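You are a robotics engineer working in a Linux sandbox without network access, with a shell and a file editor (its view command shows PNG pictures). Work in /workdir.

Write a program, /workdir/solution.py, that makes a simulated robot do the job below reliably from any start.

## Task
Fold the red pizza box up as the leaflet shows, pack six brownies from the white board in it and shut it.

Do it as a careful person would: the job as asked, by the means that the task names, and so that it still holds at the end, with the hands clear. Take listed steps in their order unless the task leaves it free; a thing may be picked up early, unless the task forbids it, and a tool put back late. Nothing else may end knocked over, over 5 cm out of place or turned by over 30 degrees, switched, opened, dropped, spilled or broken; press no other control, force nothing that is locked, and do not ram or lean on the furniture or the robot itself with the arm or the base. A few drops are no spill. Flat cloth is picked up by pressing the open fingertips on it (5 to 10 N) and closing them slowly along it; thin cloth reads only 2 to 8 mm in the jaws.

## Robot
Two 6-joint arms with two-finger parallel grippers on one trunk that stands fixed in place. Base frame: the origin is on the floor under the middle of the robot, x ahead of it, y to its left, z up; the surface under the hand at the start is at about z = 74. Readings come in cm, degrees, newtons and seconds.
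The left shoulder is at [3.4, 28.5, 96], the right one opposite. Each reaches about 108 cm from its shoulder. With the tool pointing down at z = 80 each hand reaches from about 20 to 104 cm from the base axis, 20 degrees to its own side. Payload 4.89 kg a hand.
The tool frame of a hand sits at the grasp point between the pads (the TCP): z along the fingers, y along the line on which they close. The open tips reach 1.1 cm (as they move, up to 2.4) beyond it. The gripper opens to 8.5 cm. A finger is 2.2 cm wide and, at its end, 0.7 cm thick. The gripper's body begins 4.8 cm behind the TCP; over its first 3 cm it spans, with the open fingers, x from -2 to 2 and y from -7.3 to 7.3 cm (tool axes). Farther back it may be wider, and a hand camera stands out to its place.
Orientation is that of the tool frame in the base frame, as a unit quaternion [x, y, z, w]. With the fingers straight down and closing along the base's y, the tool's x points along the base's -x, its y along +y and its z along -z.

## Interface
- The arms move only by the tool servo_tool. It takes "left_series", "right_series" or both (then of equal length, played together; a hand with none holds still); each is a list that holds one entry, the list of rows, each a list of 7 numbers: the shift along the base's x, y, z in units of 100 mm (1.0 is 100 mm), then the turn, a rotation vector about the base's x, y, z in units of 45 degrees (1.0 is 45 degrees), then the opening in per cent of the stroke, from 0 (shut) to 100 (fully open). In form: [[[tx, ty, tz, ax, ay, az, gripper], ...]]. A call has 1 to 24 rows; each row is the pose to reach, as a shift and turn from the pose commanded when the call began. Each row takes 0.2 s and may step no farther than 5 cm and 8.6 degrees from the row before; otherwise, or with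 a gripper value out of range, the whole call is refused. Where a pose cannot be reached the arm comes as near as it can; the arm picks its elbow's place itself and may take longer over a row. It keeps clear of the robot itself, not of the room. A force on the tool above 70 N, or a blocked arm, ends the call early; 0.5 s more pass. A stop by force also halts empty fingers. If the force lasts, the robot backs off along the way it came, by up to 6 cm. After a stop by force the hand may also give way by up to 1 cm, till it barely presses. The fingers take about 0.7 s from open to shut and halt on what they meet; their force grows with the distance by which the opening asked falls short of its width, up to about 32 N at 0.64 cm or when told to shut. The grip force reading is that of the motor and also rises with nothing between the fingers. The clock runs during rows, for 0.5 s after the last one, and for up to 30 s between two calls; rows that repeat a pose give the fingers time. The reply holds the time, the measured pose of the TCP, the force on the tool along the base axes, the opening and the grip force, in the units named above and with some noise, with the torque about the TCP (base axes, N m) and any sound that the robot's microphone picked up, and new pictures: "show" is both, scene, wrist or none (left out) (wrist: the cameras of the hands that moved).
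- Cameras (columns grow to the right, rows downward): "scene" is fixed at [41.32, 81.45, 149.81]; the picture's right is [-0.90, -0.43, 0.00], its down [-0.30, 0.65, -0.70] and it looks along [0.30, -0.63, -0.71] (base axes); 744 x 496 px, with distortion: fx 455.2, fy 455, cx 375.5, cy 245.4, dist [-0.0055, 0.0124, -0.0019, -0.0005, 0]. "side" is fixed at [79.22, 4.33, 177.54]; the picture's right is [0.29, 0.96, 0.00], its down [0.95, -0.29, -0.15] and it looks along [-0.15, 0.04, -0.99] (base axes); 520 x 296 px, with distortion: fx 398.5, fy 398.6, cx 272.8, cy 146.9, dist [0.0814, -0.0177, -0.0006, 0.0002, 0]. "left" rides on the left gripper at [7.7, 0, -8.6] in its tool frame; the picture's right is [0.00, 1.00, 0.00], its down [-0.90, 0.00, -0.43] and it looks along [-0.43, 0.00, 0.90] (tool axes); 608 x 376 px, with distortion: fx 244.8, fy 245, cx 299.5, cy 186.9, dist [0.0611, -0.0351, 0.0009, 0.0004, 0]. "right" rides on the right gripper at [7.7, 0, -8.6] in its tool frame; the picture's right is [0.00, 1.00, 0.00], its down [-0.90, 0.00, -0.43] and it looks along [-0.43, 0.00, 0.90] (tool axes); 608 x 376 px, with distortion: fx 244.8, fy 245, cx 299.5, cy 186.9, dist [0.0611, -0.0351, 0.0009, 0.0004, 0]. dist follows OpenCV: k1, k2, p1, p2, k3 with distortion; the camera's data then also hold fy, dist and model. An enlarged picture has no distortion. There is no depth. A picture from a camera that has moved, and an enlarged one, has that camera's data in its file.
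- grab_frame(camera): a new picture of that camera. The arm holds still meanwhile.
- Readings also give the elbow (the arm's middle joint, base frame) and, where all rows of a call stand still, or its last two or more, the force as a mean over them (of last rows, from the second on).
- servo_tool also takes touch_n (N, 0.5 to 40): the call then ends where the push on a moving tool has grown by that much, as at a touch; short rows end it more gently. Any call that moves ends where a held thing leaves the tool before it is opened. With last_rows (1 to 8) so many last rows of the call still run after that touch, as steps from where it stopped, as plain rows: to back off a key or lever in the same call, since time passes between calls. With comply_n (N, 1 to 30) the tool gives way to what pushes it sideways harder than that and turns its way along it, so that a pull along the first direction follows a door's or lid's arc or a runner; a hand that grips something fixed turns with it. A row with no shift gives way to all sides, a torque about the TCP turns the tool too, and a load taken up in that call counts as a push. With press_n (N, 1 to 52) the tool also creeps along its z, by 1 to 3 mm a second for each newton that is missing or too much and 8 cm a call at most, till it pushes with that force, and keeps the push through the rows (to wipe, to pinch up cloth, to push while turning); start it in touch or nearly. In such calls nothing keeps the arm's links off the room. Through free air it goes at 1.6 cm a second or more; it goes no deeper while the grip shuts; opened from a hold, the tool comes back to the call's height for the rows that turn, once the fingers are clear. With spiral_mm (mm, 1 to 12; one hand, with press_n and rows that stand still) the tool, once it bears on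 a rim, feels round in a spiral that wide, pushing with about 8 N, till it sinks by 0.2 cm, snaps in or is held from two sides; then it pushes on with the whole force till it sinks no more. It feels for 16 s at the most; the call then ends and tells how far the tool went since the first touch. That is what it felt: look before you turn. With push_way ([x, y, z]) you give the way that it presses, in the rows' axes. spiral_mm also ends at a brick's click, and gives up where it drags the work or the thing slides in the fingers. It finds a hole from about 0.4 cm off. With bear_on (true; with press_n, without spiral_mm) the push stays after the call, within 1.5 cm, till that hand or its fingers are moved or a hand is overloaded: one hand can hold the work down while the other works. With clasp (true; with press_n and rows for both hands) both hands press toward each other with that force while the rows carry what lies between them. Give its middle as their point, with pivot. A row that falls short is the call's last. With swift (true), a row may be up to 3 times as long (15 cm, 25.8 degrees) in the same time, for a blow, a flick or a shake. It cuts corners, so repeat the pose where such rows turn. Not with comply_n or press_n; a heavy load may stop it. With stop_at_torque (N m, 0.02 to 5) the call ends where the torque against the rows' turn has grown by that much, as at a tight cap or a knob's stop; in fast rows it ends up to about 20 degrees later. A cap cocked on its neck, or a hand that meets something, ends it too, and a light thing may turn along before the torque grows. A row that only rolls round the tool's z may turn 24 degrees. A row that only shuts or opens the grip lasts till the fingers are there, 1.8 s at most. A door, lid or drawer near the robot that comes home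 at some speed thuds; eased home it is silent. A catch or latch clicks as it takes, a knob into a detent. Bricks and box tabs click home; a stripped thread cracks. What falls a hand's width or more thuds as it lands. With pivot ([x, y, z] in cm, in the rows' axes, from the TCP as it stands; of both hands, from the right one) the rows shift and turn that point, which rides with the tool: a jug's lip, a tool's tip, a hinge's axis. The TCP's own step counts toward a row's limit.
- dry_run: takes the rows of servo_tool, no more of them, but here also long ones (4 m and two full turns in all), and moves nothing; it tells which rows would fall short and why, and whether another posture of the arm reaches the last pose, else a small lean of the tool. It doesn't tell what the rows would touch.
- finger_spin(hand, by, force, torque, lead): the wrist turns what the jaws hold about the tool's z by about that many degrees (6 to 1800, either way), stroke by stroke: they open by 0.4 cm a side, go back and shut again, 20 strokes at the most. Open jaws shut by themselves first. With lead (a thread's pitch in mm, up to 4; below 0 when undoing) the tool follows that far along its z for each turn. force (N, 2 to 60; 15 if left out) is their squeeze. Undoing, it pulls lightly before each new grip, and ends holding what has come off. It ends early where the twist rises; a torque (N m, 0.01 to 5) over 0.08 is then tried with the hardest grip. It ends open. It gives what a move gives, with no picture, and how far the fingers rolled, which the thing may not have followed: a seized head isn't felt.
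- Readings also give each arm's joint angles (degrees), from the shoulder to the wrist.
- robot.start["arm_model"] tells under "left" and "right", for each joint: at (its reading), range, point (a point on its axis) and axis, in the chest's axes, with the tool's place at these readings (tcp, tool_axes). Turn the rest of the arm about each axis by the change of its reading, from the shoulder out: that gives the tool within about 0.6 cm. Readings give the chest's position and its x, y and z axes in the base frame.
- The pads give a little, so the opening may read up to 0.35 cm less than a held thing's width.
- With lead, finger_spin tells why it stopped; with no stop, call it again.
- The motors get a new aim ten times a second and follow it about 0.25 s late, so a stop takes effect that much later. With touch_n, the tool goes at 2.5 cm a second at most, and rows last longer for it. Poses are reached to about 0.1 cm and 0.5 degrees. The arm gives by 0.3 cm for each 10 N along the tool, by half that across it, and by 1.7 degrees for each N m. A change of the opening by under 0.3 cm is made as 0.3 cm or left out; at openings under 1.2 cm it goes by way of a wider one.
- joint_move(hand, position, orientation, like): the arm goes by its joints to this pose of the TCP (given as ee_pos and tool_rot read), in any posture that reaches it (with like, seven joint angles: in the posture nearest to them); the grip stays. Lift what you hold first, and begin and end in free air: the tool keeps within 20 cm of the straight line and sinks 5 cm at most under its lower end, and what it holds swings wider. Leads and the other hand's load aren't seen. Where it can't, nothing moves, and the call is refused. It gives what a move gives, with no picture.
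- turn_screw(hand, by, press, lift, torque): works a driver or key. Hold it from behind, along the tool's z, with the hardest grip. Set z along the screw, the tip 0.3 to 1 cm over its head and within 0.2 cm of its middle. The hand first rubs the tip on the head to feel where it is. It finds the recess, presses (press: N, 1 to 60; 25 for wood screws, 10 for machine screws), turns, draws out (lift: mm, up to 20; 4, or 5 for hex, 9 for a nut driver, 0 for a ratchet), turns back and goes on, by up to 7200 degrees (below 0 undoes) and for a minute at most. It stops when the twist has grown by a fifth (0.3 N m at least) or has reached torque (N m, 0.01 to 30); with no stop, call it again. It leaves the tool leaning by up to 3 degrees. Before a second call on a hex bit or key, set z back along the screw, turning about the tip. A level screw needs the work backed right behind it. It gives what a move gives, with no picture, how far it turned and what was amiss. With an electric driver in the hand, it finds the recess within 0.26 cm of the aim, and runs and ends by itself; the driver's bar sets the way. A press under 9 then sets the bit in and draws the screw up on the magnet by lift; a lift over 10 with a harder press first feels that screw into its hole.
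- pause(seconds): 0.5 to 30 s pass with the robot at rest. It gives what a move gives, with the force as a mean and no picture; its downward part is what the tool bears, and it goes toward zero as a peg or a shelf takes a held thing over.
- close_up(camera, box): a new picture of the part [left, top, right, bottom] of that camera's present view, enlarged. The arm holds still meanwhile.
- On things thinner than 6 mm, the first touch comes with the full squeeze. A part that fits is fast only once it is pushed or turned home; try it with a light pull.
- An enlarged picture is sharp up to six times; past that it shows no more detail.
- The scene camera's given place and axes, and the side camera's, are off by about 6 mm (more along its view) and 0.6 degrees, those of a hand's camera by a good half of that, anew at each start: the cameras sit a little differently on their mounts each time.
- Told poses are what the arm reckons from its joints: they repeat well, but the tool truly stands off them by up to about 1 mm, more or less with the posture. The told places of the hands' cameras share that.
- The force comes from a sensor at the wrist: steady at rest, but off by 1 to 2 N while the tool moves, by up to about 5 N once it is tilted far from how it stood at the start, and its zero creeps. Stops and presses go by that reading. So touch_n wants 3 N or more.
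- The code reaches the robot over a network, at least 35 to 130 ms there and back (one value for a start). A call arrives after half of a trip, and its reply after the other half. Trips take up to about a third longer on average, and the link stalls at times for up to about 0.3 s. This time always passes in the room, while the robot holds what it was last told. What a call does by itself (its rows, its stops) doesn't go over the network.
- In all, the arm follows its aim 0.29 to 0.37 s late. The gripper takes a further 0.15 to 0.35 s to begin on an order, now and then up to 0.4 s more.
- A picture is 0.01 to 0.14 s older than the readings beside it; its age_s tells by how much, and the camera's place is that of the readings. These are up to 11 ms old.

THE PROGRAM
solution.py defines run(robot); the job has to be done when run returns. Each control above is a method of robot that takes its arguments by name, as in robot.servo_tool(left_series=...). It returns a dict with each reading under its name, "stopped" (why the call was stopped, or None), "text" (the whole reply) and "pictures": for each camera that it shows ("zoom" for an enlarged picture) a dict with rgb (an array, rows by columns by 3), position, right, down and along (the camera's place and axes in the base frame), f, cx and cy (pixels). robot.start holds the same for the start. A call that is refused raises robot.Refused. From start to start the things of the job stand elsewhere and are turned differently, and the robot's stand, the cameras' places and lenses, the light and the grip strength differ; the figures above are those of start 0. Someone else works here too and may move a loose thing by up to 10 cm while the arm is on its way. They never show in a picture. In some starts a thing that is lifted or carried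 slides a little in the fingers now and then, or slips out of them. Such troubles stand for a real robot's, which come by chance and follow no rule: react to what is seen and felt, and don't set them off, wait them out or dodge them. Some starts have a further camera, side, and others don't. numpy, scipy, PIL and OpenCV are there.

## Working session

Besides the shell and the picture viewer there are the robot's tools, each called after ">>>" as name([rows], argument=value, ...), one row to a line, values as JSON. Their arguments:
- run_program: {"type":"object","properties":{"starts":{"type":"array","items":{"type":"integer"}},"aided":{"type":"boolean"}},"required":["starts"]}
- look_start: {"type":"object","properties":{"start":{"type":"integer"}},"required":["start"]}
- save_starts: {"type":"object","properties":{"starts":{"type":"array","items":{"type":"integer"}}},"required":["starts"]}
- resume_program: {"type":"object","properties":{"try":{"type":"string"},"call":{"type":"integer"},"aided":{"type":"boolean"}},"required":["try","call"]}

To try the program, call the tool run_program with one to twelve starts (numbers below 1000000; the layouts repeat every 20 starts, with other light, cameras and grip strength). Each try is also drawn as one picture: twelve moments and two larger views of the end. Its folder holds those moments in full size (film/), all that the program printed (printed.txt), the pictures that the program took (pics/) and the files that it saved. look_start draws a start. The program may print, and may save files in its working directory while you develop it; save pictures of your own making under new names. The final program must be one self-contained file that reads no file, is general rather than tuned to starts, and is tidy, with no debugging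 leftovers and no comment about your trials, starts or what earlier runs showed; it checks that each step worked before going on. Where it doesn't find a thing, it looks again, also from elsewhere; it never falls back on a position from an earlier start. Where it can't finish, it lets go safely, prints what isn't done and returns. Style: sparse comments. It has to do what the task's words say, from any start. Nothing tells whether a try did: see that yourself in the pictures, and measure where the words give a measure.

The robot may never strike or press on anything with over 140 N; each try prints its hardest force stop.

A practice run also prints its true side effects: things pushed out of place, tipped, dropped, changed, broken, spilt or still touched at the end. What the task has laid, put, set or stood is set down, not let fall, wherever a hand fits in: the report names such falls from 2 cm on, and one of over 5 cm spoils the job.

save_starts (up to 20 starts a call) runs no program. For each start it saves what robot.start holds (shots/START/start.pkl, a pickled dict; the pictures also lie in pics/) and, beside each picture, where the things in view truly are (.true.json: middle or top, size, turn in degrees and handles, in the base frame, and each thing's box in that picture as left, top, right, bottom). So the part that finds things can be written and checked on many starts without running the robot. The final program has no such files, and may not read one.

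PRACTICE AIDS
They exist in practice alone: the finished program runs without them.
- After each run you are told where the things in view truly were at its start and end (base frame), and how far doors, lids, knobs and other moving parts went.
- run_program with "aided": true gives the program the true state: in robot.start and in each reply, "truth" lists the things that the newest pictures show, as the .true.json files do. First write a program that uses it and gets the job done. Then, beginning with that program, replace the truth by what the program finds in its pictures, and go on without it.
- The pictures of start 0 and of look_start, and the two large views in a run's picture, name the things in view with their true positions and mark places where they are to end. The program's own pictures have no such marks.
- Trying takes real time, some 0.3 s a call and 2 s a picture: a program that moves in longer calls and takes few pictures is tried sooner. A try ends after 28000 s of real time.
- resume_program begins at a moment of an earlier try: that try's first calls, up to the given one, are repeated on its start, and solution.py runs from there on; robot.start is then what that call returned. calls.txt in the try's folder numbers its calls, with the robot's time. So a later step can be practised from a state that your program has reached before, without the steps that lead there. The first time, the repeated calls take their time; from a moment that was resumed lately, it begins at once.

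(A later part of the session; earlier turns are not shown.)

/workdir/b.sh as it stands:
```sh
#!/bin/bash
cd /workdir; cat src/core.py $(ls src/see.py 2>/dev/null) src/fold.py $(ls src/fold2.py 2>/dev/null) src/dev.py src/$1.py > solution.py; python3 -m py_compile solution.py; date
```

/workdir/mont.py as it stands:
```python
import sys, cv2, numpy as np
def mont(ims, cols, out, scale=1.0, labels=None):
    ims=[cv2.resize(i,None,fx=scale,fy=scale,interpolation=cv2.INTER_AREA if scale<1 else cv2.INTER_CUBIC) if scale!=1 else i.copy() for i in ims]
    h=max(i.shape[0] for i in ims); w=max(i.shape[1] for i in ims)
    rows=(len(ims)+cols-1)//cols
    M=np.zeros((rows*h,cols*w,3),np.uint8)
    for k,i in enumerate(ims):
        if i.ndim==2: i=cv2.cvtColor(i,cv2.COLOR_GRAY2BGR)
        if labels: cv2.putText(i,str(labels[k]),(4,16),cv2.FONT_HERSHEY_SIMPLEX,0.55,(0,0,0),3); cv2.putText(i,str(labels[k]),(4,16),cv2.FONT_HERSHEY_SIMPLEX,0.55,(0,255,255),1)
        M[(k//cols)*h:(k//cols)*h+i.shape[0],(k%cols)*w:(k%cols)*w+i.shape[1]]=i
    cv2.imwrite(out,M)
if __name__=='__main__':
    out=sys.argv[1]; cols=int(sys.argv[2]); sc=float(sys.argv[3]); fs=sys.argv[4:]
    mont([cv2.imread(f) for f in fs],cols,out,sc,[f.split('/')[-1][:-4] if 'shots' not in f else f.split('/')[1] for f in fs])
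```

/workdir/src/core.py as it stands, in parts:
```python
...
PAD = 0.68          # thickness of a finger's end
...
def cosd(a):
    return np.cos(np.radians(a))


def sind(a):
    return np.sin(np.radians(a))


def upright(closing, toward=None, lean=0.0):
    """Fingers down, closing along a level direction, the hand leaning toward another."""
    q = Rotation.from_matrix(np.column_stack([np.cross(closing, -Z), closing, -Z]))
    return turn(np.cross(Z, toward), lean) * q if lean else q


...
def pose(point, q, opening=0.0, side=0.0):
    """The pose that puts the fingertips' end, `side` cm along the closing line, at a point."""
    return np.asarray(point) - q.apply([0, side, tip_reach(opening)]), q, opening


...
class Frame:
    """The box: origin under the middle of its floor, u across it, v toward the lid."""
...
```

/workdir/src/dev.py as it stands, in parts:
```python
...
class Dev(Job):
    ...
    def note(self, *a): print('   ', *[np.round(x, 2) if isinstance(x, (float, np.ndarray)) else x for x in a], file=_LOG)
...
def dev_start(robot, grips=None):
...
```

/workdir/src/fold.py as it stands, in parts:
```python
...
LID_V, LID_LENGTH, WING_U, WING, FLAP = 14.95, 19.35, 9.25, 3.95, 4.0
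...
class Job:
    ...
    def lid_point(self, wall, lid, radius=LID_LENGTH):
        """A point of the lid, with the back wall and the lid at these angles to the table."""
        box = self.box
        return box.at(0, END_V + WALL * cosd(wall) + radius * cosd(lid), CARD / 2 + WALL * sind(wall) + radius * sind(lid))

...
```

>>> run_program(starts=[11,31,51,7,4,1], aided=true)

```text
start 11: the program ran to its end; ended at 450 s after 250 calls; force stops 0; side effects: none; picture: runs/034_start11/film.png
truly, at the start (base frame, cm): red pizza box middle [62.8, 26.2, 74.1], turned -5.0 degrees; brownie middle [57.7, -6.5, 76.2], turned 89.0 degrees; red pizza box inside top [62.8, 26.4, 74.3], turned -5.0 degrees; brownie middle [57.7, -14.5, 76.2], turned 86.0 degrees; brownie middle [65.7, -6.5, 76.2], turned 93.0 degrees; brownie middle [65.7, -14.5, 76.2], turned 96.0 degrees; brownie middle [73.7, -14.4, 76.2], turned 87.0 degrees; brownie middle [73.7, -6.4, 76.2], turned 94.0 degrees; skinning box front clip middle [67.0, -30.1, 74.6], turned to 0.0 degrees (shut 0.0, open 90.0); skinning box right clip middle [56.7, -37.5, 74.6], turned to 0.0 degrees (shut 0.0, open 90.0); skinning box lid middle [67.0, -37.5, 75.7], turned -180.0 degrees; red pizza box left front ear middle [49.8, 14.4, 74.1], turned to -0.0 degrees (shut 90.0, open 0.0); red pizza box left side middle [50.8, 27.1, 74.1], turned to 0.0 degrees (shut 90.0, open 0.0); skinning box back clip middle [67.0, -44.8, 74.6], turned to 0.0 degrees (shut 0.0, open 90.0); red pizza box front wall middle [61.8, 13.6, 74.1], turned to -0.0 degrees (shut 90.0, open 0.0); red pizza box wall top middle [61.6, 10.9, 74.1], turned to -0.0 degrees (shut 90.0, open 0.0)
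truly, at the end (base frame, cm): red pizza box middle [63.2, 13.9, 74.1], turned 0.0 degrees; brownie middle [68.6, 17.9, 75.5], turned 90.0 degrees; red pizza box inside top [63.2, 14.1, 74.3], turned 0.0 degrees; brownie middle [63.2, 17.9, 75.5], turned 90.0 degrees; brownie middle [68.6, 11.1, 75.5], turned 90.0 degrees; brownie middle [63.3, 11.0, 75.5], turned 90.0 degrees; brownie middle [57.9, 11.0, 75.5], turned 90.0 degrees; brownie middle [57.8, -7.1, 76.2], turned 97.0 degrees; red pizza box lid flap middle [63.1, 38.1, 93.2], turned to 99.7 degrees (shut 90.0, open 0.0); red pizza box lid middle [63.1, 33.9, 84.7], turned to 12.5 degrees (shut 90.0, open 0.0); red pizza box left lid wing middle [52.9, 32.8, 86.0], turned to 57.1 degrees (shut 90.0, open 0.0); red pizza box right lid wing middle [73.3, 32.9, 86.0], turned to 57.3 degrees (shut 90.0, open 0.0); red pizza box left back ear middle [56.2, 23.6, 76.6], turned to 91.8 degrees (shut 90.0, open 0.0); red pizza box back wall middle [63.1, 26.0, 75.7], turned to 38.9 degrees (shut 90.0, open 0.0); red pizza box right back ear middle [70.1, 23.8, 76.6], turned to 90.1 degrees (shut 90.0, open 0.0); red pizza box left side middle [53.5, 13.9, 76.6], turned to 89.5 degrees (shut 90.0, open 0.0)
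truly, parts that move: skinning box front clip turns from 0 (shut) to 90 (open) degrees: 0 at the start, 0 to 0 on the way, 0 at the end; skinning box right clip turns from 0 (shut) to 90 (open) degrees: 0 at the start, 0 to 0 on the way, 0 at the end; red pizza box left front ear turns from 90 (shut) to 0 (open) degrees: -0 at the start, -0.1 to 137 on the way, 89.6 at the end; red pizza box left side turns from 90 (shut) to 0 (open) degrees: 0 at the start, 0 to 133.9 on the way, 89.5 at the end; skinning box back clip turns from 0 (shut) to 90 (open) degrees: 0 at the start, 0 to 0 on the way, 0 at the end; red pizza box front wall turns from 90 (shut) to 0 (open) degrees: -0 at the start, -0 to 90.8 on the way, 89.4 at the end; red pizza box wall top turns from 90 (shut) to 0 (open) degrees: -0 at the start, -0 to 94.3 on the way, 92.3 at the end; red pizza box left back ear turns from 90 (shut) to 0 (open) degrees: 0 at the start, 0 to 160.6 on the way, 91.8 at the end

start 31: the program ran to its end; ended at 470 s after 253 calls; force stops 0; side effects: none; picture: runs/034_start31/film.png
truly, at the start (base frame, cm): red pizza box middle [62.8, 26.2, 74.1], turned -5.0 degrees; brownie middle [57.7, -6.5, 76.2], turned 89.0 degrees; red pizza box inside top [62.8, 26.4, 74.3], turned -5.0 degrees; brownie middle [57.7, -14.5, 76.2], turned 86.0 degrees; brownie middle [65.7, -6.5, 76.2], turned 93.0 degrees; brownie middle [65.7, -14.5, 76.2], turned 96.0 degrees; brownie middle [73.7, -14.4, 76.2], turned 87.0 degrees; brownie middle [73.7, -6.4, 76.2], turned 94.0 degrees; red pizza box left front ear middle [49.8, 14.4, 74.1], turned to -0.0 degrees (shut 90.0, open 0.0); red pizza box left side middle [50.8, 27.1, 74.1], turned to 0.0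 degrees (shut 90.0, open 0.0); red pizza box front wall middle [61.8, 13.6, 74.1], turned to -0.0 degrees (shut 90.0, open 0.0); skinning box front clip middle [67.0, -30.1, 74.6], turned to 0.0 degrees (shut 0.0, open 90.0); red pizza box wall top middle [61.6, 10.9, 74.1], turned to -0.0 degrees (shut 90.0, open 0.0); skinning box lid middle [67.0, -37.5, 75.7], turned -180.0 degrees; red pizza box inner wall middle [61.4, 8.2, 74.1], turned to 0.0 degrees (shut 90.0, open 0.0); skinning box right clip middle [56.7, -37.5, 74.6], turned to 0.0 degrees (shut 0.0, open 90.0)
truly, at the end (base frame, cm): red pizza box middle [63.6, 13.9, 74.1], turned 1.0 degrees; brownie middle [68.9, 17.9, 75.5], turned 91.0 degrees; red pizza box inside top [63.6, 14.1, 74.3], turned 1.0 degrees; brownie middle [63.5, 17.9, 75.5], turned 90.0 degrees; brownie middle [58.1, 17.9, 75.5], turned 91.0 degrees; brownie middle [72.9, -12.2, 76.2], turned 87.0 degrees; brownie middle [63.7, 11.0, 75.5], turned 91.0 degrees; brownie middle [58.3, 11.0, 75.5], turned 91.0 degrees; red pizza box lid flap middle [63.2, 38.0, 93.3], turned to 100.4 degrees (shut 90.0, open 0.0); red pizza box lid middle [63.3, 33.8, 84.8], turned to 12.7 degrees (shut 90.0, open 0.0); red pizza box left lid wing middle [52.2, 33.7, 85.2], turned to 5.5 degrees (shut 90.0, open 0.0); red pizza box right lid wing middle [73.4, 32.8, 86.1], turned to 62.2 degrees (shut 90.0, open 0.0); red pizza box left back ear middle [56.5, 23.5, 76.6], turned to 92.7 degrees (shut 90.0, open 0.0); red pizza box back wall middle [63.4, 26.0, 75.7], turned to 39.2 degrees (shut 90.0, open 0.0); red pizza box right back ear middle [70.4, 23.8, 76.6], turned to 91.1 degrees (shut 90.0, open 0.0); red pizza box left side middle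 [53.9, 13.8, 76.6], turned to 89.5 degrees (shut 90.0, open 0.0)
truly, parts that move: red pizza box left front ear turns from 90 (shut) to 0 (open) degrees: -0 at the start, -1 to 137.2 on the way, 89.6 at the end; red pizza box left side turns from 90 (shut) to 0 (open) degrees: 0 at the start, 0 to 134.7 on the way, 89.5 at the end; red pizza box front wall turns from 90 (shut) to 0 (open) degrees: -0 at the start, -0 to 91.3 on the way, 89.4 at the end; skinning box front clip turns from 0 (shut) to 90 (open) degrees: 0 at the start, 0 to 0 on the way, 0 at the end; red pizza box wall top turns from 90 (shut) to 0 (open) degrees: -0 at the start, -0 to 94.5 on the way, 92.5 at the end; red pizza box inner wall turns from 90 (shut) to 0 (open) degrees: 0 at the start, 0 to 123.9 on the way, 86.7 at the end; skinning box right clip turns from 0 (shut) to 90 (open) degrees: 0 at the start, 0 to 0 on the way, 0 at the end; red pizza box left back ear turns from 90 (shut) to 0 (open) degrees: 0 at the start, -1 to 161.6 on the way, 92.7 at the end

start 51: the program ran to its end; ended at 231 s after 130 calls; force stops 0; side effects: cake box lid is still touched; picture: runs/034_start51/film.png
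truly, at the start (base frame, cm): red pizza box middle [62.8, 26.2, 74.1], turned -5.0 degrees; brownie middle [57.7, -6.6, 76.2], turned 88.0 degrees; red pizza box inside top [62.8, 26.3, 74.3], turned -5.0 degrees; brownie middle [57.7, -14.6, 76.2], turned 85.0 degrees; brownie middle [65.7, -6.5, 76.2], turned 93.0 degrees; brownie middle [65.7, -14.5, 76.2], turned 96.0 degrees; brownie middle [73.7, -14.4, 76.2], turned 86.0 degrees; brownie middle [73.7, -6.4, 76.2], turned 94.0 degrees; skinning box front clip middle [67.0, -30.1, 74.6], turned to 0.0 degrees (shut 0.0, open 90.0); skinning box right clip middle [56.7, -37.5, 74.6], turned to 0.0 degrees (shut 0.0, open 90.0); skinning box lid middle [67.0, -37.5, 75.7], turned -180.0 degrees; skinning box back clip middle [67.0, -44.9, 74.6], turned to 0.0 degrees (shut 0.0, open 90.0); white board middle [65.7, -10.5, 74.5], turned -90.0 degrees; skinning box left clip middle [77.3, -37.5, 74.6], turned to 0.0 degrees (shut 0.0, open 90.0); red pizza box front wall middle [61.8, 13.6, 74.1], turned to -0.0 degrees (shut 90.0, open 0.0); red pizza box wall top middle [61.6, 10.9, 74.1], turned to -0.0 degrees (shut 90.0, open 0.0)
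truly, at the end (base frame, cm): red pizza box middle [63.4, 14.3, 74.2], turned -1.0 degrees; brownie middle [57.7, -6.6, 76.2], turned 88.0 degrees; red pizza box inside top [63.4, 14.4, 74.3], turned -1.0 degrees; brownie middle [57.7, -14.6, 76.2], turned 85.0 degrees; brownie middle [65.7, -6.5, 76.2], turned 93.0 degrees; brownie middle [65.7, -14.5, 76.2], turned 96.0 degrees; brownie middle [73.7, -14.4, 76.2], turned 86.0 degrees; brownie middle [73.7, -6.4, 76.2], turned 94.0 degrees; red pizza box left lid wing middle [52.6, 39.3, 74.2], turned to 0.7 degrees (shut 90.0, open 0.0); red pizza box back wall middle [63.5, 26.8, 74.1], turned to -0.1 degrees (shut 90.0, open 0.0); red pizza box lid middle [63.7, 38.9, 74.1], turned to 0.2 degrees (shut 90.0, open 0.0); red pizza box left back ear middle [56.5, 24.1, 76.6], turned to 91.4 degrees (shut 90.0, open 0.0); red pizza box right back ear middle [70.5, 23.9, 76.6], turned to 91.5 degrees (shut 90.0, open 0.0); red pizza box right lid wing middle [74.8, 39.1, 74.2], turned to 0.3 degrees (shut 90.0, open 0.0); red pizza box lid flap middle [63.8, 50.5, 74.1], turned to 0.0 degrees (shut 90.0, open 0.0); red pizza box left side middle [53.7, 14.4, 76.6], turned to 89.7 degrees (shut 90.0, open 0.0)
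truly, parts that move: skinning box front clip turns from 0 (shut) to 90 (open) degrees: 0 at the start, 0 to 0 on the way, 0 at the end; skinning box right clip turns from 0 (shut) to 90 (open) degrees: 0 at the start, 0 to 0 on the way, 0 at the end; skinning box back clip turns from 0 (shut) to 90 (open) degrees: 0 at the start, 0 to 0 on the way, 0 at the end; skinning box left clip turns from 0 (shut) to 90 (open) degrees: 0 at the start, 0 to 0 on the way, 0 at the end; red pizza box front wall turns from 90 (shut) to 0 (open) degrees: -0 at the start, -0 to 92.1 on the way, 89.4 at the end; red pizza box wall top turns from 90 (shut) to 0 (open) degrees: -0 at the start, -0 to 94.5 on the way, 92.8 at the end; red pizza box left side turns from 90 (shut) to 0 (open) degrees: 0 at the start, 0 to 133.7 on the way, 89.7 at the end; red pizza box left back ear turns from 90 (shut) to 0 (open) degrees: 0 at the start, 0 to 159.5 on the way, 91.4 at the end

start 7: the program ran to its end; ended at 463 s after 253 calls; force stops 0; side effects: none; picture: runs/034_start7/film.png
truly, at the start (base frame, cm): red pizza box middle [56.3, 22.0, 74.1], turned 31.0 degrees; brownie middle [61.0, -23.2, 76.2], turned 89.0 degrees; red pizza box inside top [56.2, 22.1, 74.3], turned 31.0 degrees; brownie middle [68.9, -24.1, 76.2], turned 80.0 degrees; brownie middle [53.9, -14.4, 76.2], turned 82.0 degrees; brownie middle [61.8, -15.3, 76.2], turned 86.0 degrees; brownie middle [53.0, -22.4, 76.2], turned 79.0 degrees; brownie middle [69.8, -16.1, 76.2], turned 87.0 degrees; skinning box left clip middle [67.3, -37.5, 74.6], turned to 0.0 degrees (shut 0.0, open 90.0); skinning box lid middle [57.0, -37.5, 75.7], turned -180.0 degrees; skinning box front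 clip middle [57.0, -30.1, 74.6], turned to 0.0 degrees (shut 0.0, open 90.0); red pizza box front wall middle [62.7, 11.1, 74.1], turned to -0.0 degrees (shut 90.0, open 0.0); red pizza box wall top middle [64.1, 8.8, 74.1], turned to -0.0 degrees (shut 90.0, open 0.0); skinning box back clip middle [57.0, -44.8, 74.6], turned to 0.0 degrees (shut 0.0, open 90.0); red pizza box inner wall middle [65.4, 6.5, 74.1], turned to 0.0 degrees (shut 90.0, open 0.0); leaflet middle [85.2, 17.7, 87.3], turned -88.0 degrees
truly, at the end (base frame, cm): red pizza box middle [52.3, 6.1, 74.1], turned 0.0 degrees; brownie middle [57.7, 10.2, 75.5], turned 90.0 degrees; red pizza box inside top [52.3, 6.3, 74.3], turned 0.0 degrees; brownie middle [52.3, 10.1, 75.5], turned 90.0 degrees; brownie middle [46.9, 10.1, 75.5], turned 90.0 degrees; brownie middle [57.7, 3.2, 75.5], turned 90.0 degrees; brownie middle [52.3, 3.2, 75.5], turned 90.0 degrees; brownie middle [46.9, 3.2, 75.5], turned 90.0 degrees; red pizza box lid flap middle [52.3, 30.2, 93.3], turned to 99.9 degrees (shut 90.0, open 0.0); red pizza box lid middle [52.3, 26.0, 84.8], turned to 12.5 degrees (shut 90.0, open 0.0); red pizza box left lid wing middle [42.2, 24.9, 86.1], turned to 61.3 degrees (shut 90.0, open 0.0); red pizza box right lid wing middle [62.5, 24.9, 86.0], turned to 58.2 degrees (shut 90.0, open 0.0); red pizza box left back ear middle [45.4, 15.9, 76.6], turned to 90.9 degrees (shut 90.0, open 0.0); red pizza box back wall middle [52.3, 18.2, 75.7], turned to 39.2 degrees (shut 90.0, open 0.0); red pizza box right back ear middle [59.3, 15.9, 76.6], turned to 91.4 degrees (shut 90.0, open 0.0); red pizza box left side middle [42.7, 6.1, 76.6], turned to 89.5 degrees (shut 90.0, open 0.0)
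truly, parts that move: skinning box left clip turns from 0 (shut) to 90 (open) degrees: 0 at the start, 0 to 0 on the way, 0 at the end; skinning box front clip turns from 0 (shut) to 90 (open) degrees: 0 at the start, 0 to 0 on the way, 0 at the end; red pizza box front wall turns from 90 (shut) to 0 (open) degrees: -0 at the start, -0 to 92.2 on the way, 89.4 at the end; red pizza box wall top turns from 90 (shut) to 0 (open) degrees: -0 at the start, -0 to 94.4 on the way, 92.5 at the end; skinning box back clip turns from 0 (shut) to 90 (open) degrees: 0 at the start, 0 to 0 on the way, 0 at the end; red pizza box inner wall turns from 90 (shut) to 0 (open) degrees: 0 at the start, 0 to 123.5 on the way, 86.6 at the end; red pizza box back wall turns from 90 (shut) to 0 (open) degrees: -0 at the start, -0.2 to 39.2 on the way, 39.2 at the end; red pizza box right side turns from 90 (shut) to 0 (open) degrees: 0 at the start, 0 to 131.4 on the way, 89.5 at the end

start 4: the program ran to its end; ended at 464 s after 256 calls; force stops 0; side effects: brownie1 broken; brownie2 broken; brownie3 broken; brownie4 broken; brownie6 broken; picture: runs/034_start4/film.png
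truly, at the start (base frame, cm): red pizza box middle [68.6, 15.7, 74.1], turned 7.0 degrees; brownie middle [71.5, -24.5, 76.2], turned 86.0 degrees; red pizza box inside top [68.5, 15.9, 74.3], turned 7.0 degrees; brownie middle [64.7, -15.4, 76.2], turned 79.0 degrees; brownie middle [63.5, -23.3, 76.2], turned 76.0 degrees; brownie middle [80.5, -17.8, 76.2], turned 84.0 degrees; brownie middle [72.6, -16.6, 76.2], turned 83.0 degrees; brownie middle [79.4, -25.7, 76.2], turned 77.0 degrees; skinning box right clip middle [56.7, -42.5, 74.6], turned to 0.0 degrees (shut 0.0, open 90.0); skinning box front clip middle [67.0, -35.1, 74.6], turned to 0.0 degrees (shut 0.0, open 90.0); red pizza box left side middle [56.6, 14.2, 74.1], turned to 0.0 degrees (shut 90.0, open 0.0); skinning box lid middle [67.0, -42.5, 75.7], turned -180.0 degrees; white board middle [72.0, -20.6, 74.5], turned -99.0 degrees; red pizza box left back ear middle [55.0, 26.6, 74.1], turned to 0.0 degrees (shut 90.0, open 0.0); red pizza box left front ear middle [58.2, 1.6, 74.1], turned to -0.0 degrees (shut 90.0, open 0.0); skinning box back clip middle [67.0, -49.9, 74.6], turned to 0.0 degrees (shut 0.0, open 90.0)
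truly, at the end (base frame, cm): red pizza box middle [62.5, 5.5, 74.1], turned 0.0 degrees; brownie middle [67.9, 9.5, 75.5], turned 90.0 degrees; red pizza box inside top [62.5, 5.6, 74.3], turned 0.0 degrees; brownie middle [62.5, 9.5, 75.5], turned 90.0 degrees; brownie middle [57.1, 9.5, 75.5], turned 90.0 degrees; brownie middle [68.0, 2.6, 75.5], turned 90.0 degrees; brownie middle [62.4, 2.6, 75.5], turned 90.0 degrees; brownie middle [57.1, 2.6, 75.5], turned 90.0 degrees; red pizza box lid flap middle [62.5, 29.7, 93.2], turned to 100.0 degrees (shut 90.0, open 0.0); red pizza box left lid wing middle [52.5, 24.3, 86.0], turned to 64.6 degrees (shut 90.0, open 0.0); red pizza box lid middle [62.5, 25.4, 84.7], turned to 12.4 degrees (shut 90.0, open 0.0); red pizza box right lid wing middle [72.6, 24.3, 86.0], turned to 61.4 degrees (shut 90.0, open 0.0); red pizza box left back ear middle [55.6, 15.3, 76.6], turned to 90.4 degrees (shut 90.0, open 0.0); red pizza box back wall middle [62.5, 17.5, 75.7], turned to 38.9 degrees (shut 90.0, open 0.0); red pizza box right back ear middle [69.5, 15.3, 76.6], turned to 90.4 degrees (shut 90.0, open 0.0); red pizza box left side middle [52.9, 5.5, 76.6], turned to 89.5 degrees (shut 90.0, open 0.0)
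truly, parts that move: skinning box right clip turns from 0 (shut) to 90 (open) degrees: 0 at the start, 0 to 0 on the way, 0 at the end; skinning box front clip turns from 0 (shut) to 90 (open) degrees: 0 at the start, 0 to 0 on the way, 0 at the end; red pizza box left side turns from 90 (shut) to 0 (open) degrees: 0 at the start, 0 to 131.1 on the way, 89.5 at the end; red pizza box left back ear turns from 90 (shut) to 0 (open) degrees: 0 at the start, 0 to 158.2 on the way, 90.4 at the end; red pizza box left front ear turns from 90 (shut) to 0 (open) degrees: -0 at the start, -0.1 to 136.2 on the way, 89.6 at the end; skinning box back clip turns from 0 (shut) to 90 (open) degrees: 0 at the start, 0 to 0 on the way, 0 at the end; red pizza box left lid wing turns from 90 (shut) to 0 (open) degrees: 0 at the start, 0 to 122.7 on the way, 64.6 at the end; red pizza box back wall turns from 90 (shut) to 0 (open) degrees: -0 at the start, -0.4 to 38.9 on the way, 38.9 at the end

start 1: the program ran to its end; ended at 28 s after 23 calls; force stops 0; side effects: cake box is still touched; picture: runs/034_start1/film.png
truly, at the start (base frame, cm): red pizza box middle [56.5, 30.4, 74.1], turned -3.0 degrees; brownie middle [69.3, -5.4, 76.2], turned 85.0 degrees; red pizza box inside top [56.5, 30.6, 74.3], turned -3.0 degrees; brownie middle [53.5, -3.2, 76.2], turned 80.0 degrees; brownie middle [52.4, -11.1, 76.2], turned 77.0 degrees; brownie middle [68.2, -13.3, 76.2], turned 78.0 degrees; brownie middle [60.3, -12.2, 76.2], turned 87.0 degrees; brownie middle [61.4, -4.3, 76.2], turned 84.0 degrees; leaflet middle [85.3, 25.2, 87.3], turned -95.0 degrees; skinning box front clip middle [57.0, -25.1, 74.6], turned to 0.0 degrees (shut 0.0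, open 90.0); white board middle [60.9, -8.3, 74.5], turned -98.0 degrees; red pizza box right back ear middle [69.2, 42.2, 74.1], turned to 0.0 degrees (shut 90.0, open 0.0); red pizza box right side middle [68.6, 29.7, 74.1], turned to 0.0 degrees (shut 90.0, open 0.0); skinning box lid middle [57.0, -32.5, 75.7], turned -180.0 degrees; red pizza box back wall middle [57.2, 43.0, 74.1], turned to -0.0 degrees (shut 90.0, open 0.0); skinning box right clip middle [46.7, -32.5, 74.6], turned to 0.0 degrees (shut 0.0, open 90.0)
truly, at the end (base frame, cm): red pizza box middle [56.9, 30.3, 74.1], turned -4.0 degrees; brownie middle [69.3, -5.4, 76.2], turned 85.0 degrees; red pizza box inside top [56.9, 30.5, 74.3], turned -4.0 degrees; brownie middle [53.5, -3.2, 76.2], turned 80.0 degrees; brownie middle [52.4, -11.1, 76.2], turned 77.0 degrees; brownie middle [68.2, -13.3, 76.2], turned 78.0 degrees; brownie middle [60.3, -12.2, 76.2], turned 87.0 degrees; brownie middle [61.4, -4.3, 76.2], turned 84.0 degrees; red pizza box left side middle [44.8, 31.1, 74.2], turned to 2.2 degrees (shut 90.0, open 0.0); red pizza box front wall middle [56.1, 17.8, 74.2], turned to 0.5 degrees (shut 90.0, open 0.0); red pizza box wall top middle [55.9, 15.1, 74.2], turned to -0.0 degrees (shut 90.0, open 0.0); red pizza box left back ear middle [45.7, 43.6, 74.2], turned to 0.0 degrees (shut 90.0, open 0.0); red pizza box right side middle [68.9, 29.6, 74.2], turned to 0.1 degrees (shut 90.0, open 0.0); red pizza box inner wall middle [55.7, 12.4, 74.2], turned to -0.0 degrees (shut 90.0, open 0.0); red pizza box left front ear middle [44.0, 18.4, 74.2], turned to 0.0 degrees (shut 90.0, open 0.0); red pizza box right front ear middle [68.1, 16.8, 74.2], turned to 0.0 degrees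 (shut 90.0, open 0.0)
truly, parts that move: skinning box front clip turns from 0 (shut) to 90 (open) degrees: 0 at the start, 0 to 0 on the way, 0 at the end; red pizza box right back ear turns from 90 (shut) to 0 (open) degrees: 0 at the start, 0 to 0 on the way, 0 at the end; red pizza box right side turns from 90 (shut) to 0 (open) degrees: 0 at the start, 0 to 0.1 on the way, 0.1 at the end; red pizza box back wall turns from 90 (shut) to 0 (open) degrees: -0 at the start, -0 to -0 on the way, 0 at the end; skinning box right clip turns from 0 (shut) to 90 (open) degrees: 0 at the start, 0 to 0 on the way, 0 at the end; red pizza box front wall turns from 90 (shut) to 0 (open) degrees: -0 at the start, -0 to 0.5 on the way, 0.5 at the end; red pizza box left side turns from 90 (shut) to 0 (open) degrees: 0 at the start, 0 to 2.2 on the way, 2.2 at the end; red pizza box wall top turns from 90 (shut) to 0 (open) degrees: -0 at the start, -0 to -0 on the way, -0 at the end
```

```bash
cd /workdir; tail -6 runs/034_start1/log.txt | cut -c1-170; echo; tail -7 runs/034_start51/log.txt | cut -c1-170; echo; grep -n -A22 "dragged" runs/034_start31/log.txt | cut -c1-150 | tail -21; echo; sed -n '/lid lifted/,$p' runs/034_start7/log.txt | grep -v "box \[" | sed 's/LS=.*IN=[0-9]*//' | cut -c1-150 | grep -v -E " (brownie|set) r" | head -42
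```

```text
23 table l tip=[-16.2    1.     0.02] F=[ 0.3 -1.1  1.8] op=0.0 gf=20.3 oF=[-1.  0. 35.] 
25 edge l tip=[-14.92   1.01  -0.01] F=[-11.7   0.5   6.7] op=0.0 gf=19.9 oF=[-0.  1. 34.] 
28 risen l tip=[-13.17   1.02   2.25] F=[ 0.2  0.6 -1.6] op=0.0 gf=19.4 oF=[ 4. -0. 33.] 
    felt -1.28 -0.38
    FAILED flap slipped
    [3] failed: LS=2 [([56.9, 30.3, 74.1], -4.0, 0)]

223 bear r tip=[-0.01 18.03  0.72] F=[-0.6  6.2 37.4] op=3.24 gf=5.4 oF=[-0. -0.  0.] 
227 table l tip=[-15.01  24.01  -0.17] F=[-0.3  0.4  0.1] op=0.0 gf=23.6 oF=[-0.  6. 37.] 
229 edge l tip=[-13.84  23.99  -0.18] F=[-19.3   3.4   3. ] op=0.0 gf=22.9 oF=[-0.  7. 37.] 
231 risen l tip=[-12.14  23.98   1.71] F=[-0.2  0.4 -0.9] op=0.0 gf=23.6 oF=[ 4.  4. 36.] 
    felt -1.25 -0.32
    FAILED flap slipped
    [11] failed: LB=91 RB=92 LS=90 [([63.4, 14.3, 74.2], -1.0, 0)]

58-223 bear r tip=[-0.13 18.03  0.74] F=[-0.2  4.9 36.9] op=3.12 gf=8.2 oF=[-1. -0. -0.] 
59-227 table l tip=[-15.07  23.97  -0.14] F=[-0.8  0.   0.5] op=0.0 gf=21.5 oF=[-0.  5. 38.] 
60-229 edge l tip=[-13.72  23.94  -0.08] F=[-16.2   1.3   5. ] op=0.0 gf=20.8 oF=[ 1.  4. 37.] 
61-232 risen l tip=[-12.68  23.96   1.63] F=[-15.6   1.    0.9] op=0.0 gf=21.0 oF=[ 4.  1. 38.] 
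62-    felt -0.76 -0.4
63-237 peak l tip=[-7.9  23.99  2.48] F=[-0.8 -0.7  0.7] op=0.0 gf=21.0 oF=[ 4. -0. 38.] 
64-245 table l tip=[15.   23.96  0.16] F=[-0.7  0.6  1.5] op=0.0 gf=21.0 oF=[ 4. -0. 38.] 
65-248 edge l tip=[13.73 24.13  0.21] F=[11.4  2.2  0.2] op=0.0 gf=21.3 oF=[-0. -1. 38.] 
66-252 risen l tip=[12.75 24.17  2.23] F=[13.7  2.4  3. ] op=0.0 gf=21.0 oF=[-2. -4. 37.] 
67-    felt -0.32 -0.32
68-257 peak l tip=[ 8.47 24.04  2.55] F=[ 4.8 -0.5 -1.4] op=0.0 gf=20.8 oF=[-2. -3. 37.] 
69-267 table l tip=[-0.01 40.12  0.12] F=[-1.5  0.7  3.6] op=0.0 gf=20.6 oF=[-2. -2. 37.] 
70-269 edge l tip=[ 0.   38.52  0.13] F=[-0.7 11.3  2.8] op=0.0 gf=21.0 oF=[-2. -3. 36.] 
71-272 risen l tip=[ 0.04 37.66  2.17] F=[-0.5 15.1  4.5] op=0.0 gf=20.8 oF=[-1. -3. 36.] 
72-    felt -0.56 -0.63
73-278 peak l tip=[ 0.03 31.66  0.69] F=[-1.6  2.3  6.7] op=0.0 gf=20.9 oF=[-1. -3. 36.] 
74-295 bear r tip=[-0.08 -3.03  0.86] F=[ 1.5  2.1 18.5] op=3.04 gf=1.3 oF=[-1.  0.  0.] 
75-    [11] wings: IN=87 FW=89 TOP=93 LF=90 RF=90 LS=90 RS=90 LB=93 [([63.5, 14.1, 74.1], 1.0, 0)]
76-    box [63.5 14.1 74. ] 1.16
77-303 flap held l tip=[-0.02 34.08  1.47] F=[ 0.7 -1.2 -0.6] op=0.27 gf=20.7 oF=[ 1.  1. 21.] 
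78-308 lid lifted l tip=[-0.04 21.66 21.1 ] F=[-3.7  0.8 -2. ] op=0.3 gf=20.8 oF=[ 1.  2. 21.] 

307 lid lifted l tip=[-0.05 21.65 21.09] F=[ 0.1 -1.9 -6.8] op=0.31 gf=22.5 oF=[ 3.  4. 21.] 
315 behind l tip=[-0.05 32.12  1.36] F=[-0.3  0.1 -0.6] op=0.0 gf=22.7 oF=[ 3.  3. 19.] 
319 lid up l tip=[-0.05  5.46 13.96] F=[1.3 1.4 1.3] op=0.0 gf=18.2 oF=[ 2.  0. 20.] 
    [12] lid up: TOP=93 IN=87 FW=89 lid flap=100 LF=90 RF=90 LS=90 RS=90 [([52.3, 6.1, 74.1], 0.0, 0)]
    [13] board: lid flap=100 TOP=93 FW=89 IN=87 LF=90 RF=90 [([52.3, 6.1, 74.1], 0.0, 0)]
    [14] board: lid flap=100 TOP=93 FW=89 IN=87 LF=90 RF=90 [([52.3, 6.1, 74.1], 0.0, 0)]
    [15] packed: TOP=93 IN=87 FW=89 lid flap=100 LF=90 RF=90 LS=90 RS=90 [([52.3, 6.1, 74.1], 0.0, 0)]
415 behind wings l tip=[14.24 19.09 13.8 ] F=[ 0.1 -1.2  0.2] op=0.0 gf=22.6 oF=[ 0. -0. -0.] 
415 behind wings r tip=[-12.35  11.48  28.7 ] F=[ 0.2 -0.3 -0.1] op=0.0 gf=20.4 oF=[ 0. -1.  0.] 
    [16] behind wings: RW=58 LID=12 lid flap=100 RB=91 LW=61 BW=39 RS=90 [([52.3, 6.1, 74.1], 0.0, 0)]
418 caught l tip=[14.27  3.75 14.51] F=[ 0.1 -0.7  0.3] op=0.0 gf=23.0 oF=[ 0.  0. -0.] 
418 caught r tip=[-12.29  -3.92  29.39] F=[ 0.5  0.2 -0.4] op=0.0 gf=20.9 oF=[ 0. -1.  0.] 
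    [17] caught: RS=90 RW=58 RB=91 RF=90 LID=12 BW=39 TOP=93 [([52.3, 6.1, 74.1], 0.0, 0)]
420 squeezed l tip=[12.31  3.74 14.5 ] F=[ 0.7 -1.4  0. ] op=0.0 gf=22.6 oF=[-0. -1. -0.] 
420 squeezed r tip=[-10.38  -3.95  29.35] F=[-0.3 -0.6 -0.1] op=0.0 gf=21.1 oF=[ 1. -1.  0.] 
    [18] squeezed: RS=90 RW=58 RB=91 RF=90 LID=12 BW=39 TOP=93 [([52.3, 6.1, 74.1], 0.0, 0)]
421 carried l tip=[12.27  0.9  12.53] F=[ 0.  -0.7  0.3] op=0.0 gf=23.1 oF=[-0.  0. -0.] 
421 carried r tip=[-10.36  -6.75  27.52] F=[-0.5  0.1 -0.1] op=0.0 gf=21.0 oF=[ 0. -1.  0.] 
    [19] carried: RS=90 RB=91 RF=90 RW=58 TOP=93 IN=87 BW=39 FW=89 [([52.3, 6.1, 74.1], 0.0, 0)]
423 carried l tip=[12.36 -1.31  9.81] F=[ 0.1 -1.1  0.2] op=0.0 gf=22.5 oF=[-0.  0. -0.] 
423 carried r tip=[-10.39  -8.93  24.75] F=[-0.2  0.3 -0.2] op=0.0 gf=21.2 oF=[ 0. -1.  0.] 
    [20] carried: RS=90 RF=90 RB=91 TOP=93 IN=87 FW=89 RW=58 BW=39 [([52.3, 6.1, 74.1], 0.0, 0)]
424 carried l tip=[12.29 -2.21  7.34] F=[-0.2 -1.   0.6] op=0.0 gf=22.8 oF=[-0. -0. -0.] 
424 carried r tip=[-10.38  -9.86  22.24] F=[-0.3 -0.4 -0.3] op=0.0 gf=21.0 oF=[-0. -1.  1.] 
    [21] carried: RS=90 RF=90 RB=91 TOP=93 IN=87 FW=89 BW=39 RW=58 [([52.3, 6.1, 74.1], 0.0, 0)]
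    [22] let go: RS=90 RF=90 RB=91 RW=58 TOP=93 IN=87 FW=89 [([52.3, 6.1, 74.1], 0.0, 0)]
    [23] over: RS=90 RB=91 TOP=93 BW=39 LB=91 IN=87 LID=12 RW=58 [([52.3, 6.1, 74.1], 0.0, 0)]
436 lid down l tip=[ 2.55 -1.73  8.84] F=[0.2 0.3 0.7] op=0.0 gf=22.9 oF=[ 0.  0. -0.] 
    [24] lid down: TOP=93 RS=90 IN=87 FW=89 RF=90 RB=91 LS=90 LF=90 [([52.3, 6.1, 74.1], 0.0, 0)]
438 lid down l tip=[ 2.51 -2.25  6.83] F=[0.7 0.2 0.5] op=0.0 gf=23.0 oF=[ 1.  0. -0.] 
    [25] lid down: TOP=93 RS=90 IN=87 FW=89 RF=90 LF=90 LS=90 RB=91 [([52.3, 6.1, 74.1], 0.0, 0)]
442 pressed l tip=[ 2.5  -2.33  2.52] F=[ 0.5 -0.3  0.6] op=0.0 gf=22.4 oF=[ 0.  0. -0.] 
    [26] pressed: RS=90 IN=87 TOP=92 FW=89 RF=90 LF=90 LS=90 RB=91 [([52.3, 6.1, 74.1], 0.0, 0)]
443 lid free l tip=[ 2.47 -2.35  5.48] F=[ 0.1  0.1 -0.4] op=0.0 gf=23.0 oF=[ 0.  0. -0.] 
    [27] lid free: TOP=92 RS=90 IN=87 FW=89 RF=90 LF=90 LS=90 RB=91 [([52.3, 6.1, 74.1], 0.0, 0)]
    [28] shut: lid flap=100 LID=12 LW=61 RW=58 LB=91 BW=39 RB=91 LS=90 [([52.3, 6.1, 74.1], 0.0, 0)]
    [29] end: lid flap=100 LID=12 LW=61 RW=58 LB=91 BW=39 RB=91 LS=90 [([52.3, 6.1, 74.1], 0.0, 0)]
```

```bash
cd /workdir; for s in 11 31 7 4; do grep -E " (brownie|set) r" runs/034_start$s/log.txt | awk '{printf "%s %s ", $1,$2; for(i=1;i<=NF;i++) if($i~/^(op|gf)=/) printf "%s ", $i; if ($0~/stopped|heard/) {sub(/.*oF=\[[^]]*\]/,""); printf "%s", $0}; printf "| "}'; echo; done; grep -E "felt" runs/034_start{11,7,4}/log.txt | awk '{printf "%s/%s ", $3,$4}'; echo; grep -h -E "roll l|pressed l" runs/034_start{11,31,51,7,4}/log.txt | cut -c1-130 | grep -v "^4[0-9][0-9] "; cp runs/034_start7/film.png v/a.png; python3 -c "
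import cv2; i=cv2.imread('/workdir/v/a.png'); print(i.shape)"; python3 mont.py v/a.png 3 0.55 runs/034_start7/s1[2567]*.jpg runs/034_start7/film/*1[01]*
```

```text
333 brownie op=4.28 gf=0.6 | 336 set op=4.28 gf=0.8 | 345 brownie op=4.12 gf=1.0 | 349 set op=4.12 gf=1.3 | 355 brownie op=4.24 gf=0.1 | 359 set op=4.24 gf=0.1 | 367 brownie op=4.24 gf=0.8 | 371 set op=4.24 gf=1.1 | 376 brownie op=4.12 gf=1.4 | 380 set op=4.12 gf=1.5 | 386 brownie op=4.24 gf=0.9 | 390 set op=4.24 gf=1.0 | 
348 brownie op=4.1 gf=0.9 | 352 set op=4.1 gf=0.7 | 359 brownie op=3.99 gf=2.2 | 363 set op=3.99 gf=2.2 | 371 brownie op=4.26 gf=3.6 | 375 set op=3.99 gf=1.6 | 384 brownie op=4.48 gf=1.0 | 387 set op=4.07 gf=0.1 | 393 brownie op=3.91 gf=3.2 | 397 set op=3.91 gf=2.6 | 405 brownie op=4.1 gf=1.0 | 408 set op=4.14 gf=0.7 | 
342 brownie op=4.25 gf=1.0 | 346 set op=4.25 gf=1.1 | 355 brownie op=4.19 gf=0.8 | 358 set op=4.19 gf=0.8 | 366 brownie op=4.25 gf=0.6 | 370 set op=4.25 gf=1.1 | 379 brownie op=4.25 gf=1.0 | 382 set op=4.25 gf=1.1 | 388 brownie op=4.25 gf=0.8 | 392 set op=4.25 gf=1.0 | 399 brownie op=4.25 gf=0.9 | 403 set op=4.25 gf=0.7 | 
339 brownie op=3.84 gf=3.8 | 343 set op=3.84 gf=3.6 | 354 brownie op=3.84 gf=1.3 | 358 set op=3.6 gf=1.9 | 365 brownie op=3.8 gf=0.6 | 370 set op=3.8 gf=0.6 | 378 brownie op=3.84 gf=1.4 | 382 set op=3.84 gf=1.3 | 389 brownie op=3.84 gf=1.1 | 394 set op=3.84 gf=1.1 | 401 brownie op=3.8 gf=0.8 | 406 set op=3.8 gf=1.1 | 
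-0.94/-0.66 -0.56/-0.47 -0.57/-0.57 -0.97/-0.57 -0.24/-0.19 -0.79/-0.75 -0.59/-0.33 -0.4/-0.47 -0.52/-0.44 -1.23/-0.81 -0.1/-0.05 -0.58/-0.69 -0.71/-0.36 -0.4/-0.38 -0.63/-0.61 -0.97/-0.49 -0.28/-0.28 -0.54/-0.5 
178 roll l tip=[ 5.1  -7.57  3.31] F=[1.1 4.9 7.8] op=0.0 gf=25.1 oF=[-2. -3.  0.] 
192 pressed l tip=[ 5.98 -9.66  4.88] F=[-12.8   3.8  50.6] op=0.0 gf=23.3 oF=[-1. -7. 25.]  heard: click, click
194 pressed l tip=[ 6.   -9.66  4.86] F=[-11.4   2.9  45.1] op=0.0 gf=22.8 oF=[ 0. -5. 23.] 
184 roll l tip=[ 5.18 -7.53  3.5 ] F=[-0.9  4.8 12.8] op=0.0 gf=20.5 oF=[ 0. -3.  0.] 
199 pressed l tip=[ 6.01 -9.6   5.13] F=[-15.7   4.2  51.2] op=0.0 gf=15.5 oF=[ 0. -7. 25.]  heard: click, click
201 pressed l tip=[ 6.03 -9.61  5.13] F=[-13.8   3.6  45.3] op=0.0 gf=16.1 oF=[-0. -7. 25.] 
185 roll l tip=[ 5.15 -7.63  3.47] F=[0.2 2.4 9. ] op=0.0 gf=25.0 oF=[-1. -3. -1.] 
199 pressed l tip=[ 5.97 -9.64  5.  ] F=[-14.5   4.   50.1] op=0.0 gf=20.9 oF=[-3. -6. 24.]  heard: click, click
201 pressed l tip=[ 5.98 -9.64  5.01] F=[-11.6   2.   44.7] op=0.0 gf=20.7 oF=[-4. -6. 24.] 
187 roll l tip=[ 5.43 -7.15  4.82] F=[-0.1 16.9 43.7] op=0.0 gf=18.3 oF=[ 1. -6. -1.] 
200 pressed l tip=[ 5.98 -9.67  4.99] F=[-14.4   5.9  50.9] op=0.0 gf=18.0 oF=[-0. -7. 24.]  heard: click, click
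202 pressed l tip=[ 6.   -9.67  5.  ] F=[-10.7   4.3  45.5] op=0.0 gf=18.0 oF=[-0. -7. 24.] 
186 roll l tip=[ 5.45 -7.09  4.83] F=[-0.9 17.1 38.7] op=0.0 gf=25.1 oF=[-1. -6.  0.] 
198 pressed l tip=[ 6.01 -9.65  4.97] F=[-15.8   6.1  49.7] op=0.0 gf=24.5 oF=[-3. -5. 25.]  heard: click, click
200 pressed l tip=[ 6.03 -9.64  4.97] F=[-12.5   4.1  44.8] op=0.0 gf=24.8 oF=[-3. -4. 25.] 
(1000, 1280, 3)
```

View /workdir/v/a.png

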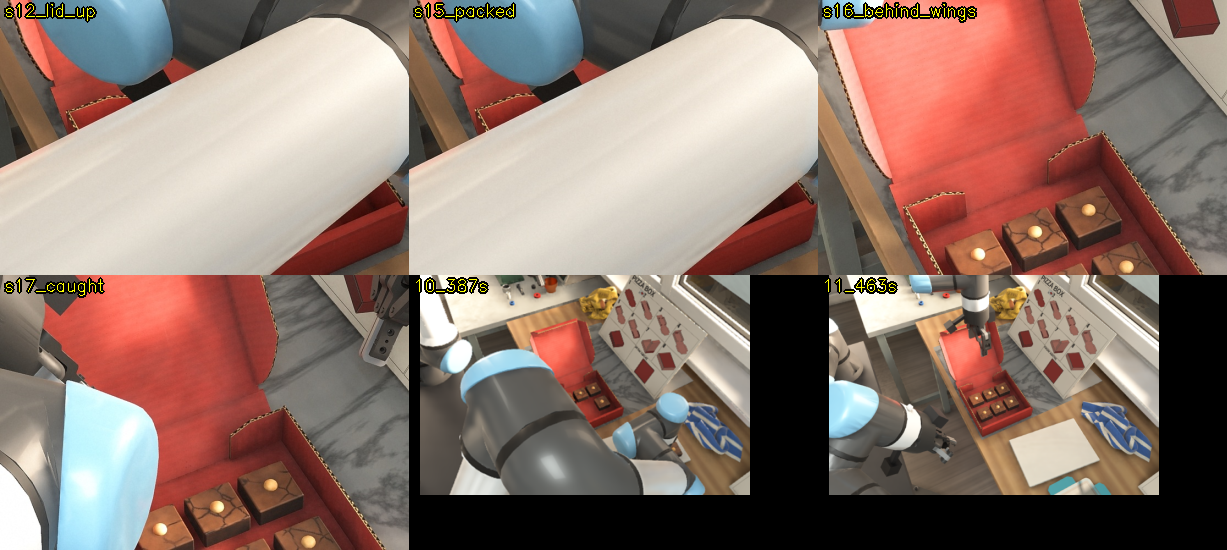

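```bash
cd /workdir; cat > src/m2.py <<'E'

def run(robot):
    job = dev_start(robot); arms = job.arms
    def wing(hand, side, lid, offset, toward, lean, radius=12.0):
        box = job.box
        toward = toward[0] * side * box.u + toward[1] * box.v
        q = upright(cosd(20) * box.v + sind(20) * side * box.u, toward / np.linalg.norm(toward), lean)
        point = job.lid_point(min(lid, 90), lid, radius) + side * (WING_U + offset) * box.u - 2.2 * (sind(lid) * box.v - cosd(lid) * Z)
        return pose(point - q.apply([1.1 * side, -PAD, 0]), q)
    def dry(**t):
        series = {}
        for h, poses in t.items():
            p0, q0, _ = arms.aim[h]
            series[h + '_series'] = [[[*map(float, (p - p0) / 10), *map(float, (q * q0.inv()).as_rotvec(degrees=True) / 45), 0.0] for p, q, _ in poses]]
        return robot.dry_run(**series)
    job.box = Frame(52.3, 6.1, 0, 74)
    r = dry(left=[wing('left', 1, a, 1.4, (1, .5), 38) for a in (51, 112, 156)], right=[wing('right', -1, a, 1.4, (1, -.25), 38) for a in (51, 112, 156)])
    job.note(r.keys()); job.note(r['text'])
    r = dry(left=[wing('left', 1, a, 1.4, (1, .5), 38) for a in (51, 112, 156)])
    job.note(r['text'])
    r = dry(right=[wing('right', -1, a, 1.4, (1, -.25), 38) for a in (51, 112, 156)])
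    job.note(r['text'])
    r = dry(left=[wing('left', -1, a, 1.4, (1, .5), 38) for a in (51, 112, 156)], right=[wing('right', 1, a, 1.4, (1, -.25), 38) for a in (51, 112, 156)])
    job.note(r['text'])
E
./b.sh m2
```

```text
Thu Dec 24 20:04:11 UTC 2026
```

>>> run_program(starts=[0], aided=true)

```text
start 0: the program ran to its end; ended at 0 s after 4 calls; force stops 0; side effects: none; picture: runs/035_start0/film.png
truly, at the start (base frame, cm): red pizza box middle [67.1, 21.3, 74.1], turned -17.0 degrees; brownie middle [74.1, -17.9, 76.2], turned 95.0 degrees; red pizza box inside top [67.2, 21.5, 74.3], turned -17.0 degrees; brownie middle [66.2, -19.2, 76.2], turned 105.0 degrees; brownie middle [72.7, -10.0, 76.2], turned 103.0 degrees; brownie middle [58.3, -20.6, 76.2], turned 94.0 degrees; brownie middle [64.8, -11.4, 76.2], turned 102.0 degrees; brownie middle [56.9, -12.7, 76.2], turned 97.0 degrees; red pizza box left side middle [55.6, 24.9, 74.1], turned to 0.0 degrees (shut 90.0, open 0.0); red pizza box left front ear middle [51.9, 12.7, 74.2], turned to 0.0 degrees (shut 90.0, open 0.0); red pizza box front wall middle [63.5, 9.3, 74.2], turned to 0.0 degrees (shut 90.0, open 0.0); red pizza box wall top middle [62.7, 6.7, 74.2], turned to -0.0 degrees (shut 90.0, open 0.0); red pizza box inner wall middle [61.9, 4.1, 74.2], turned to -0.0 degrees (shut 90.0, open 0.0); red pizza box left back ear middle [59.3, 36.8, 74.1], turned to 0.0 degrees (shut 90.0, open 0.0); white board middle [65.5, -15.3, 74.5], turned -80.0 degrees; red pizza box back wall middle [70.8, 33.4, 74.2], turned to 0.3 degrees (shut 90.0, open 0.0)
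truly, at the end (base frame, cm): red pizza box middle [67.1, 21.3, 74.1], turned -17.0 degrees; brownie middle [74.1, -17.9, 76.2], turned 95.0 degrees; red pizza box inside top [67.2, 21.5, 74.3], turned -17.0 degrees; brownie middle [66.2, -19.2, 76.2], turned 105.0 degrees; brownie middle [72.7, -10.0, 76.2], turned 103.0 degrees; brownie middle [58.3, -20.6, 76.2], turned 94.0 degrees; brownie middle [64.8, -11.4, 76.2], turned 102.0 degrees; brownie middle [56.9, -12.7, 76.2], turned 97.0 degrees; red pizza box left side middle [55.6, 24.9, 74.1], turned to 0.0 degrees (shut 90.0, open 0.0); red pizza box left front ear middle [51.9, 12.7, 74.2], turned to 0.0 degrees (shut 90.0, open 0.0); red pizza box front wall middle [63.5, 9.3, 74.2], turned to 0.0 degrees (shut 90.0, open 0.0); red pizza box wall top middle [62.7, 6.7, 74.2], turned to -0.0 degrees (shut 90.0, open 0.0); red pizza box inner wall middle [61.9, 4.1, 74.2], turned to -0.0 degrees (shut 90.0, open 0.0); red pizza box left back ear middle [59.3, 36.8, 74.1], turned to 0.0 degrees (shut 90.0, open 0.0); white board middle [65.5, -15.3, 74.5], turned -80.0 degrees; red pizza box back wall middle [70.8, 33.4, 74.2], turned to 0.3 degrees (shut 90.0, open 0.0)
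truly, parts that move: red pizza box left side turns from 90 (shut) to 0 (open) degrees: 0 at the start, 0 to 0 on the way, 0 at the end; red pizza box left front ear turns from 90 (shut) to 0 (open) degrees: 0 at the start, 0 to 0 on the way, 0 at the end; red pizza box front wall turns from 90 (shut) to 0 (open) degrees: 0 at the start, 0 to 0 on the way, 0 at the end; red pizza box wall top turns from 90 (shut) to 0 (open) degrees: -0 at the start, -0 to -0 on the way, -0 at the end; red pizza box inner wall turns from 90 (shut) to 0 (open) degrees: -0 at the start, -0 to -0 on the way, -0 at the end; red pizza box left back ear turns from 90 (shut) to 0 (open) degrees: 0 at the start, 0 to 0 on the way, 0 at the end; red pizza box back wall turns from 90 (shut) to 0 (open) degrees: 0.3 at the start, 0.3 to 0.3 on the way, 0.3 at the end
```

```bash
cd /workdir; cat $(ls -d runs/*/ | tail -1)log.txt | cut -c1-900
```

```text
    dict_keys(['stopped', 'text', 'every row is in reach', 'truth', 'pictures'])
    every row is in reach
    every row is in reach
    every row is in reach
    left hand would fall short: row 1, 2 (row 1: the arm would meet the robot's body; short by 1.6 cm and 3.0 degrees; another posture of the arm reaches the last pose)
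right hand would fall short: row 1, 2 (row 1: joint 3 at its end (1 is at the shoulder); short by 8.8 cm and 8.0 degrees; another posture of the arm reaches the last pose)
```

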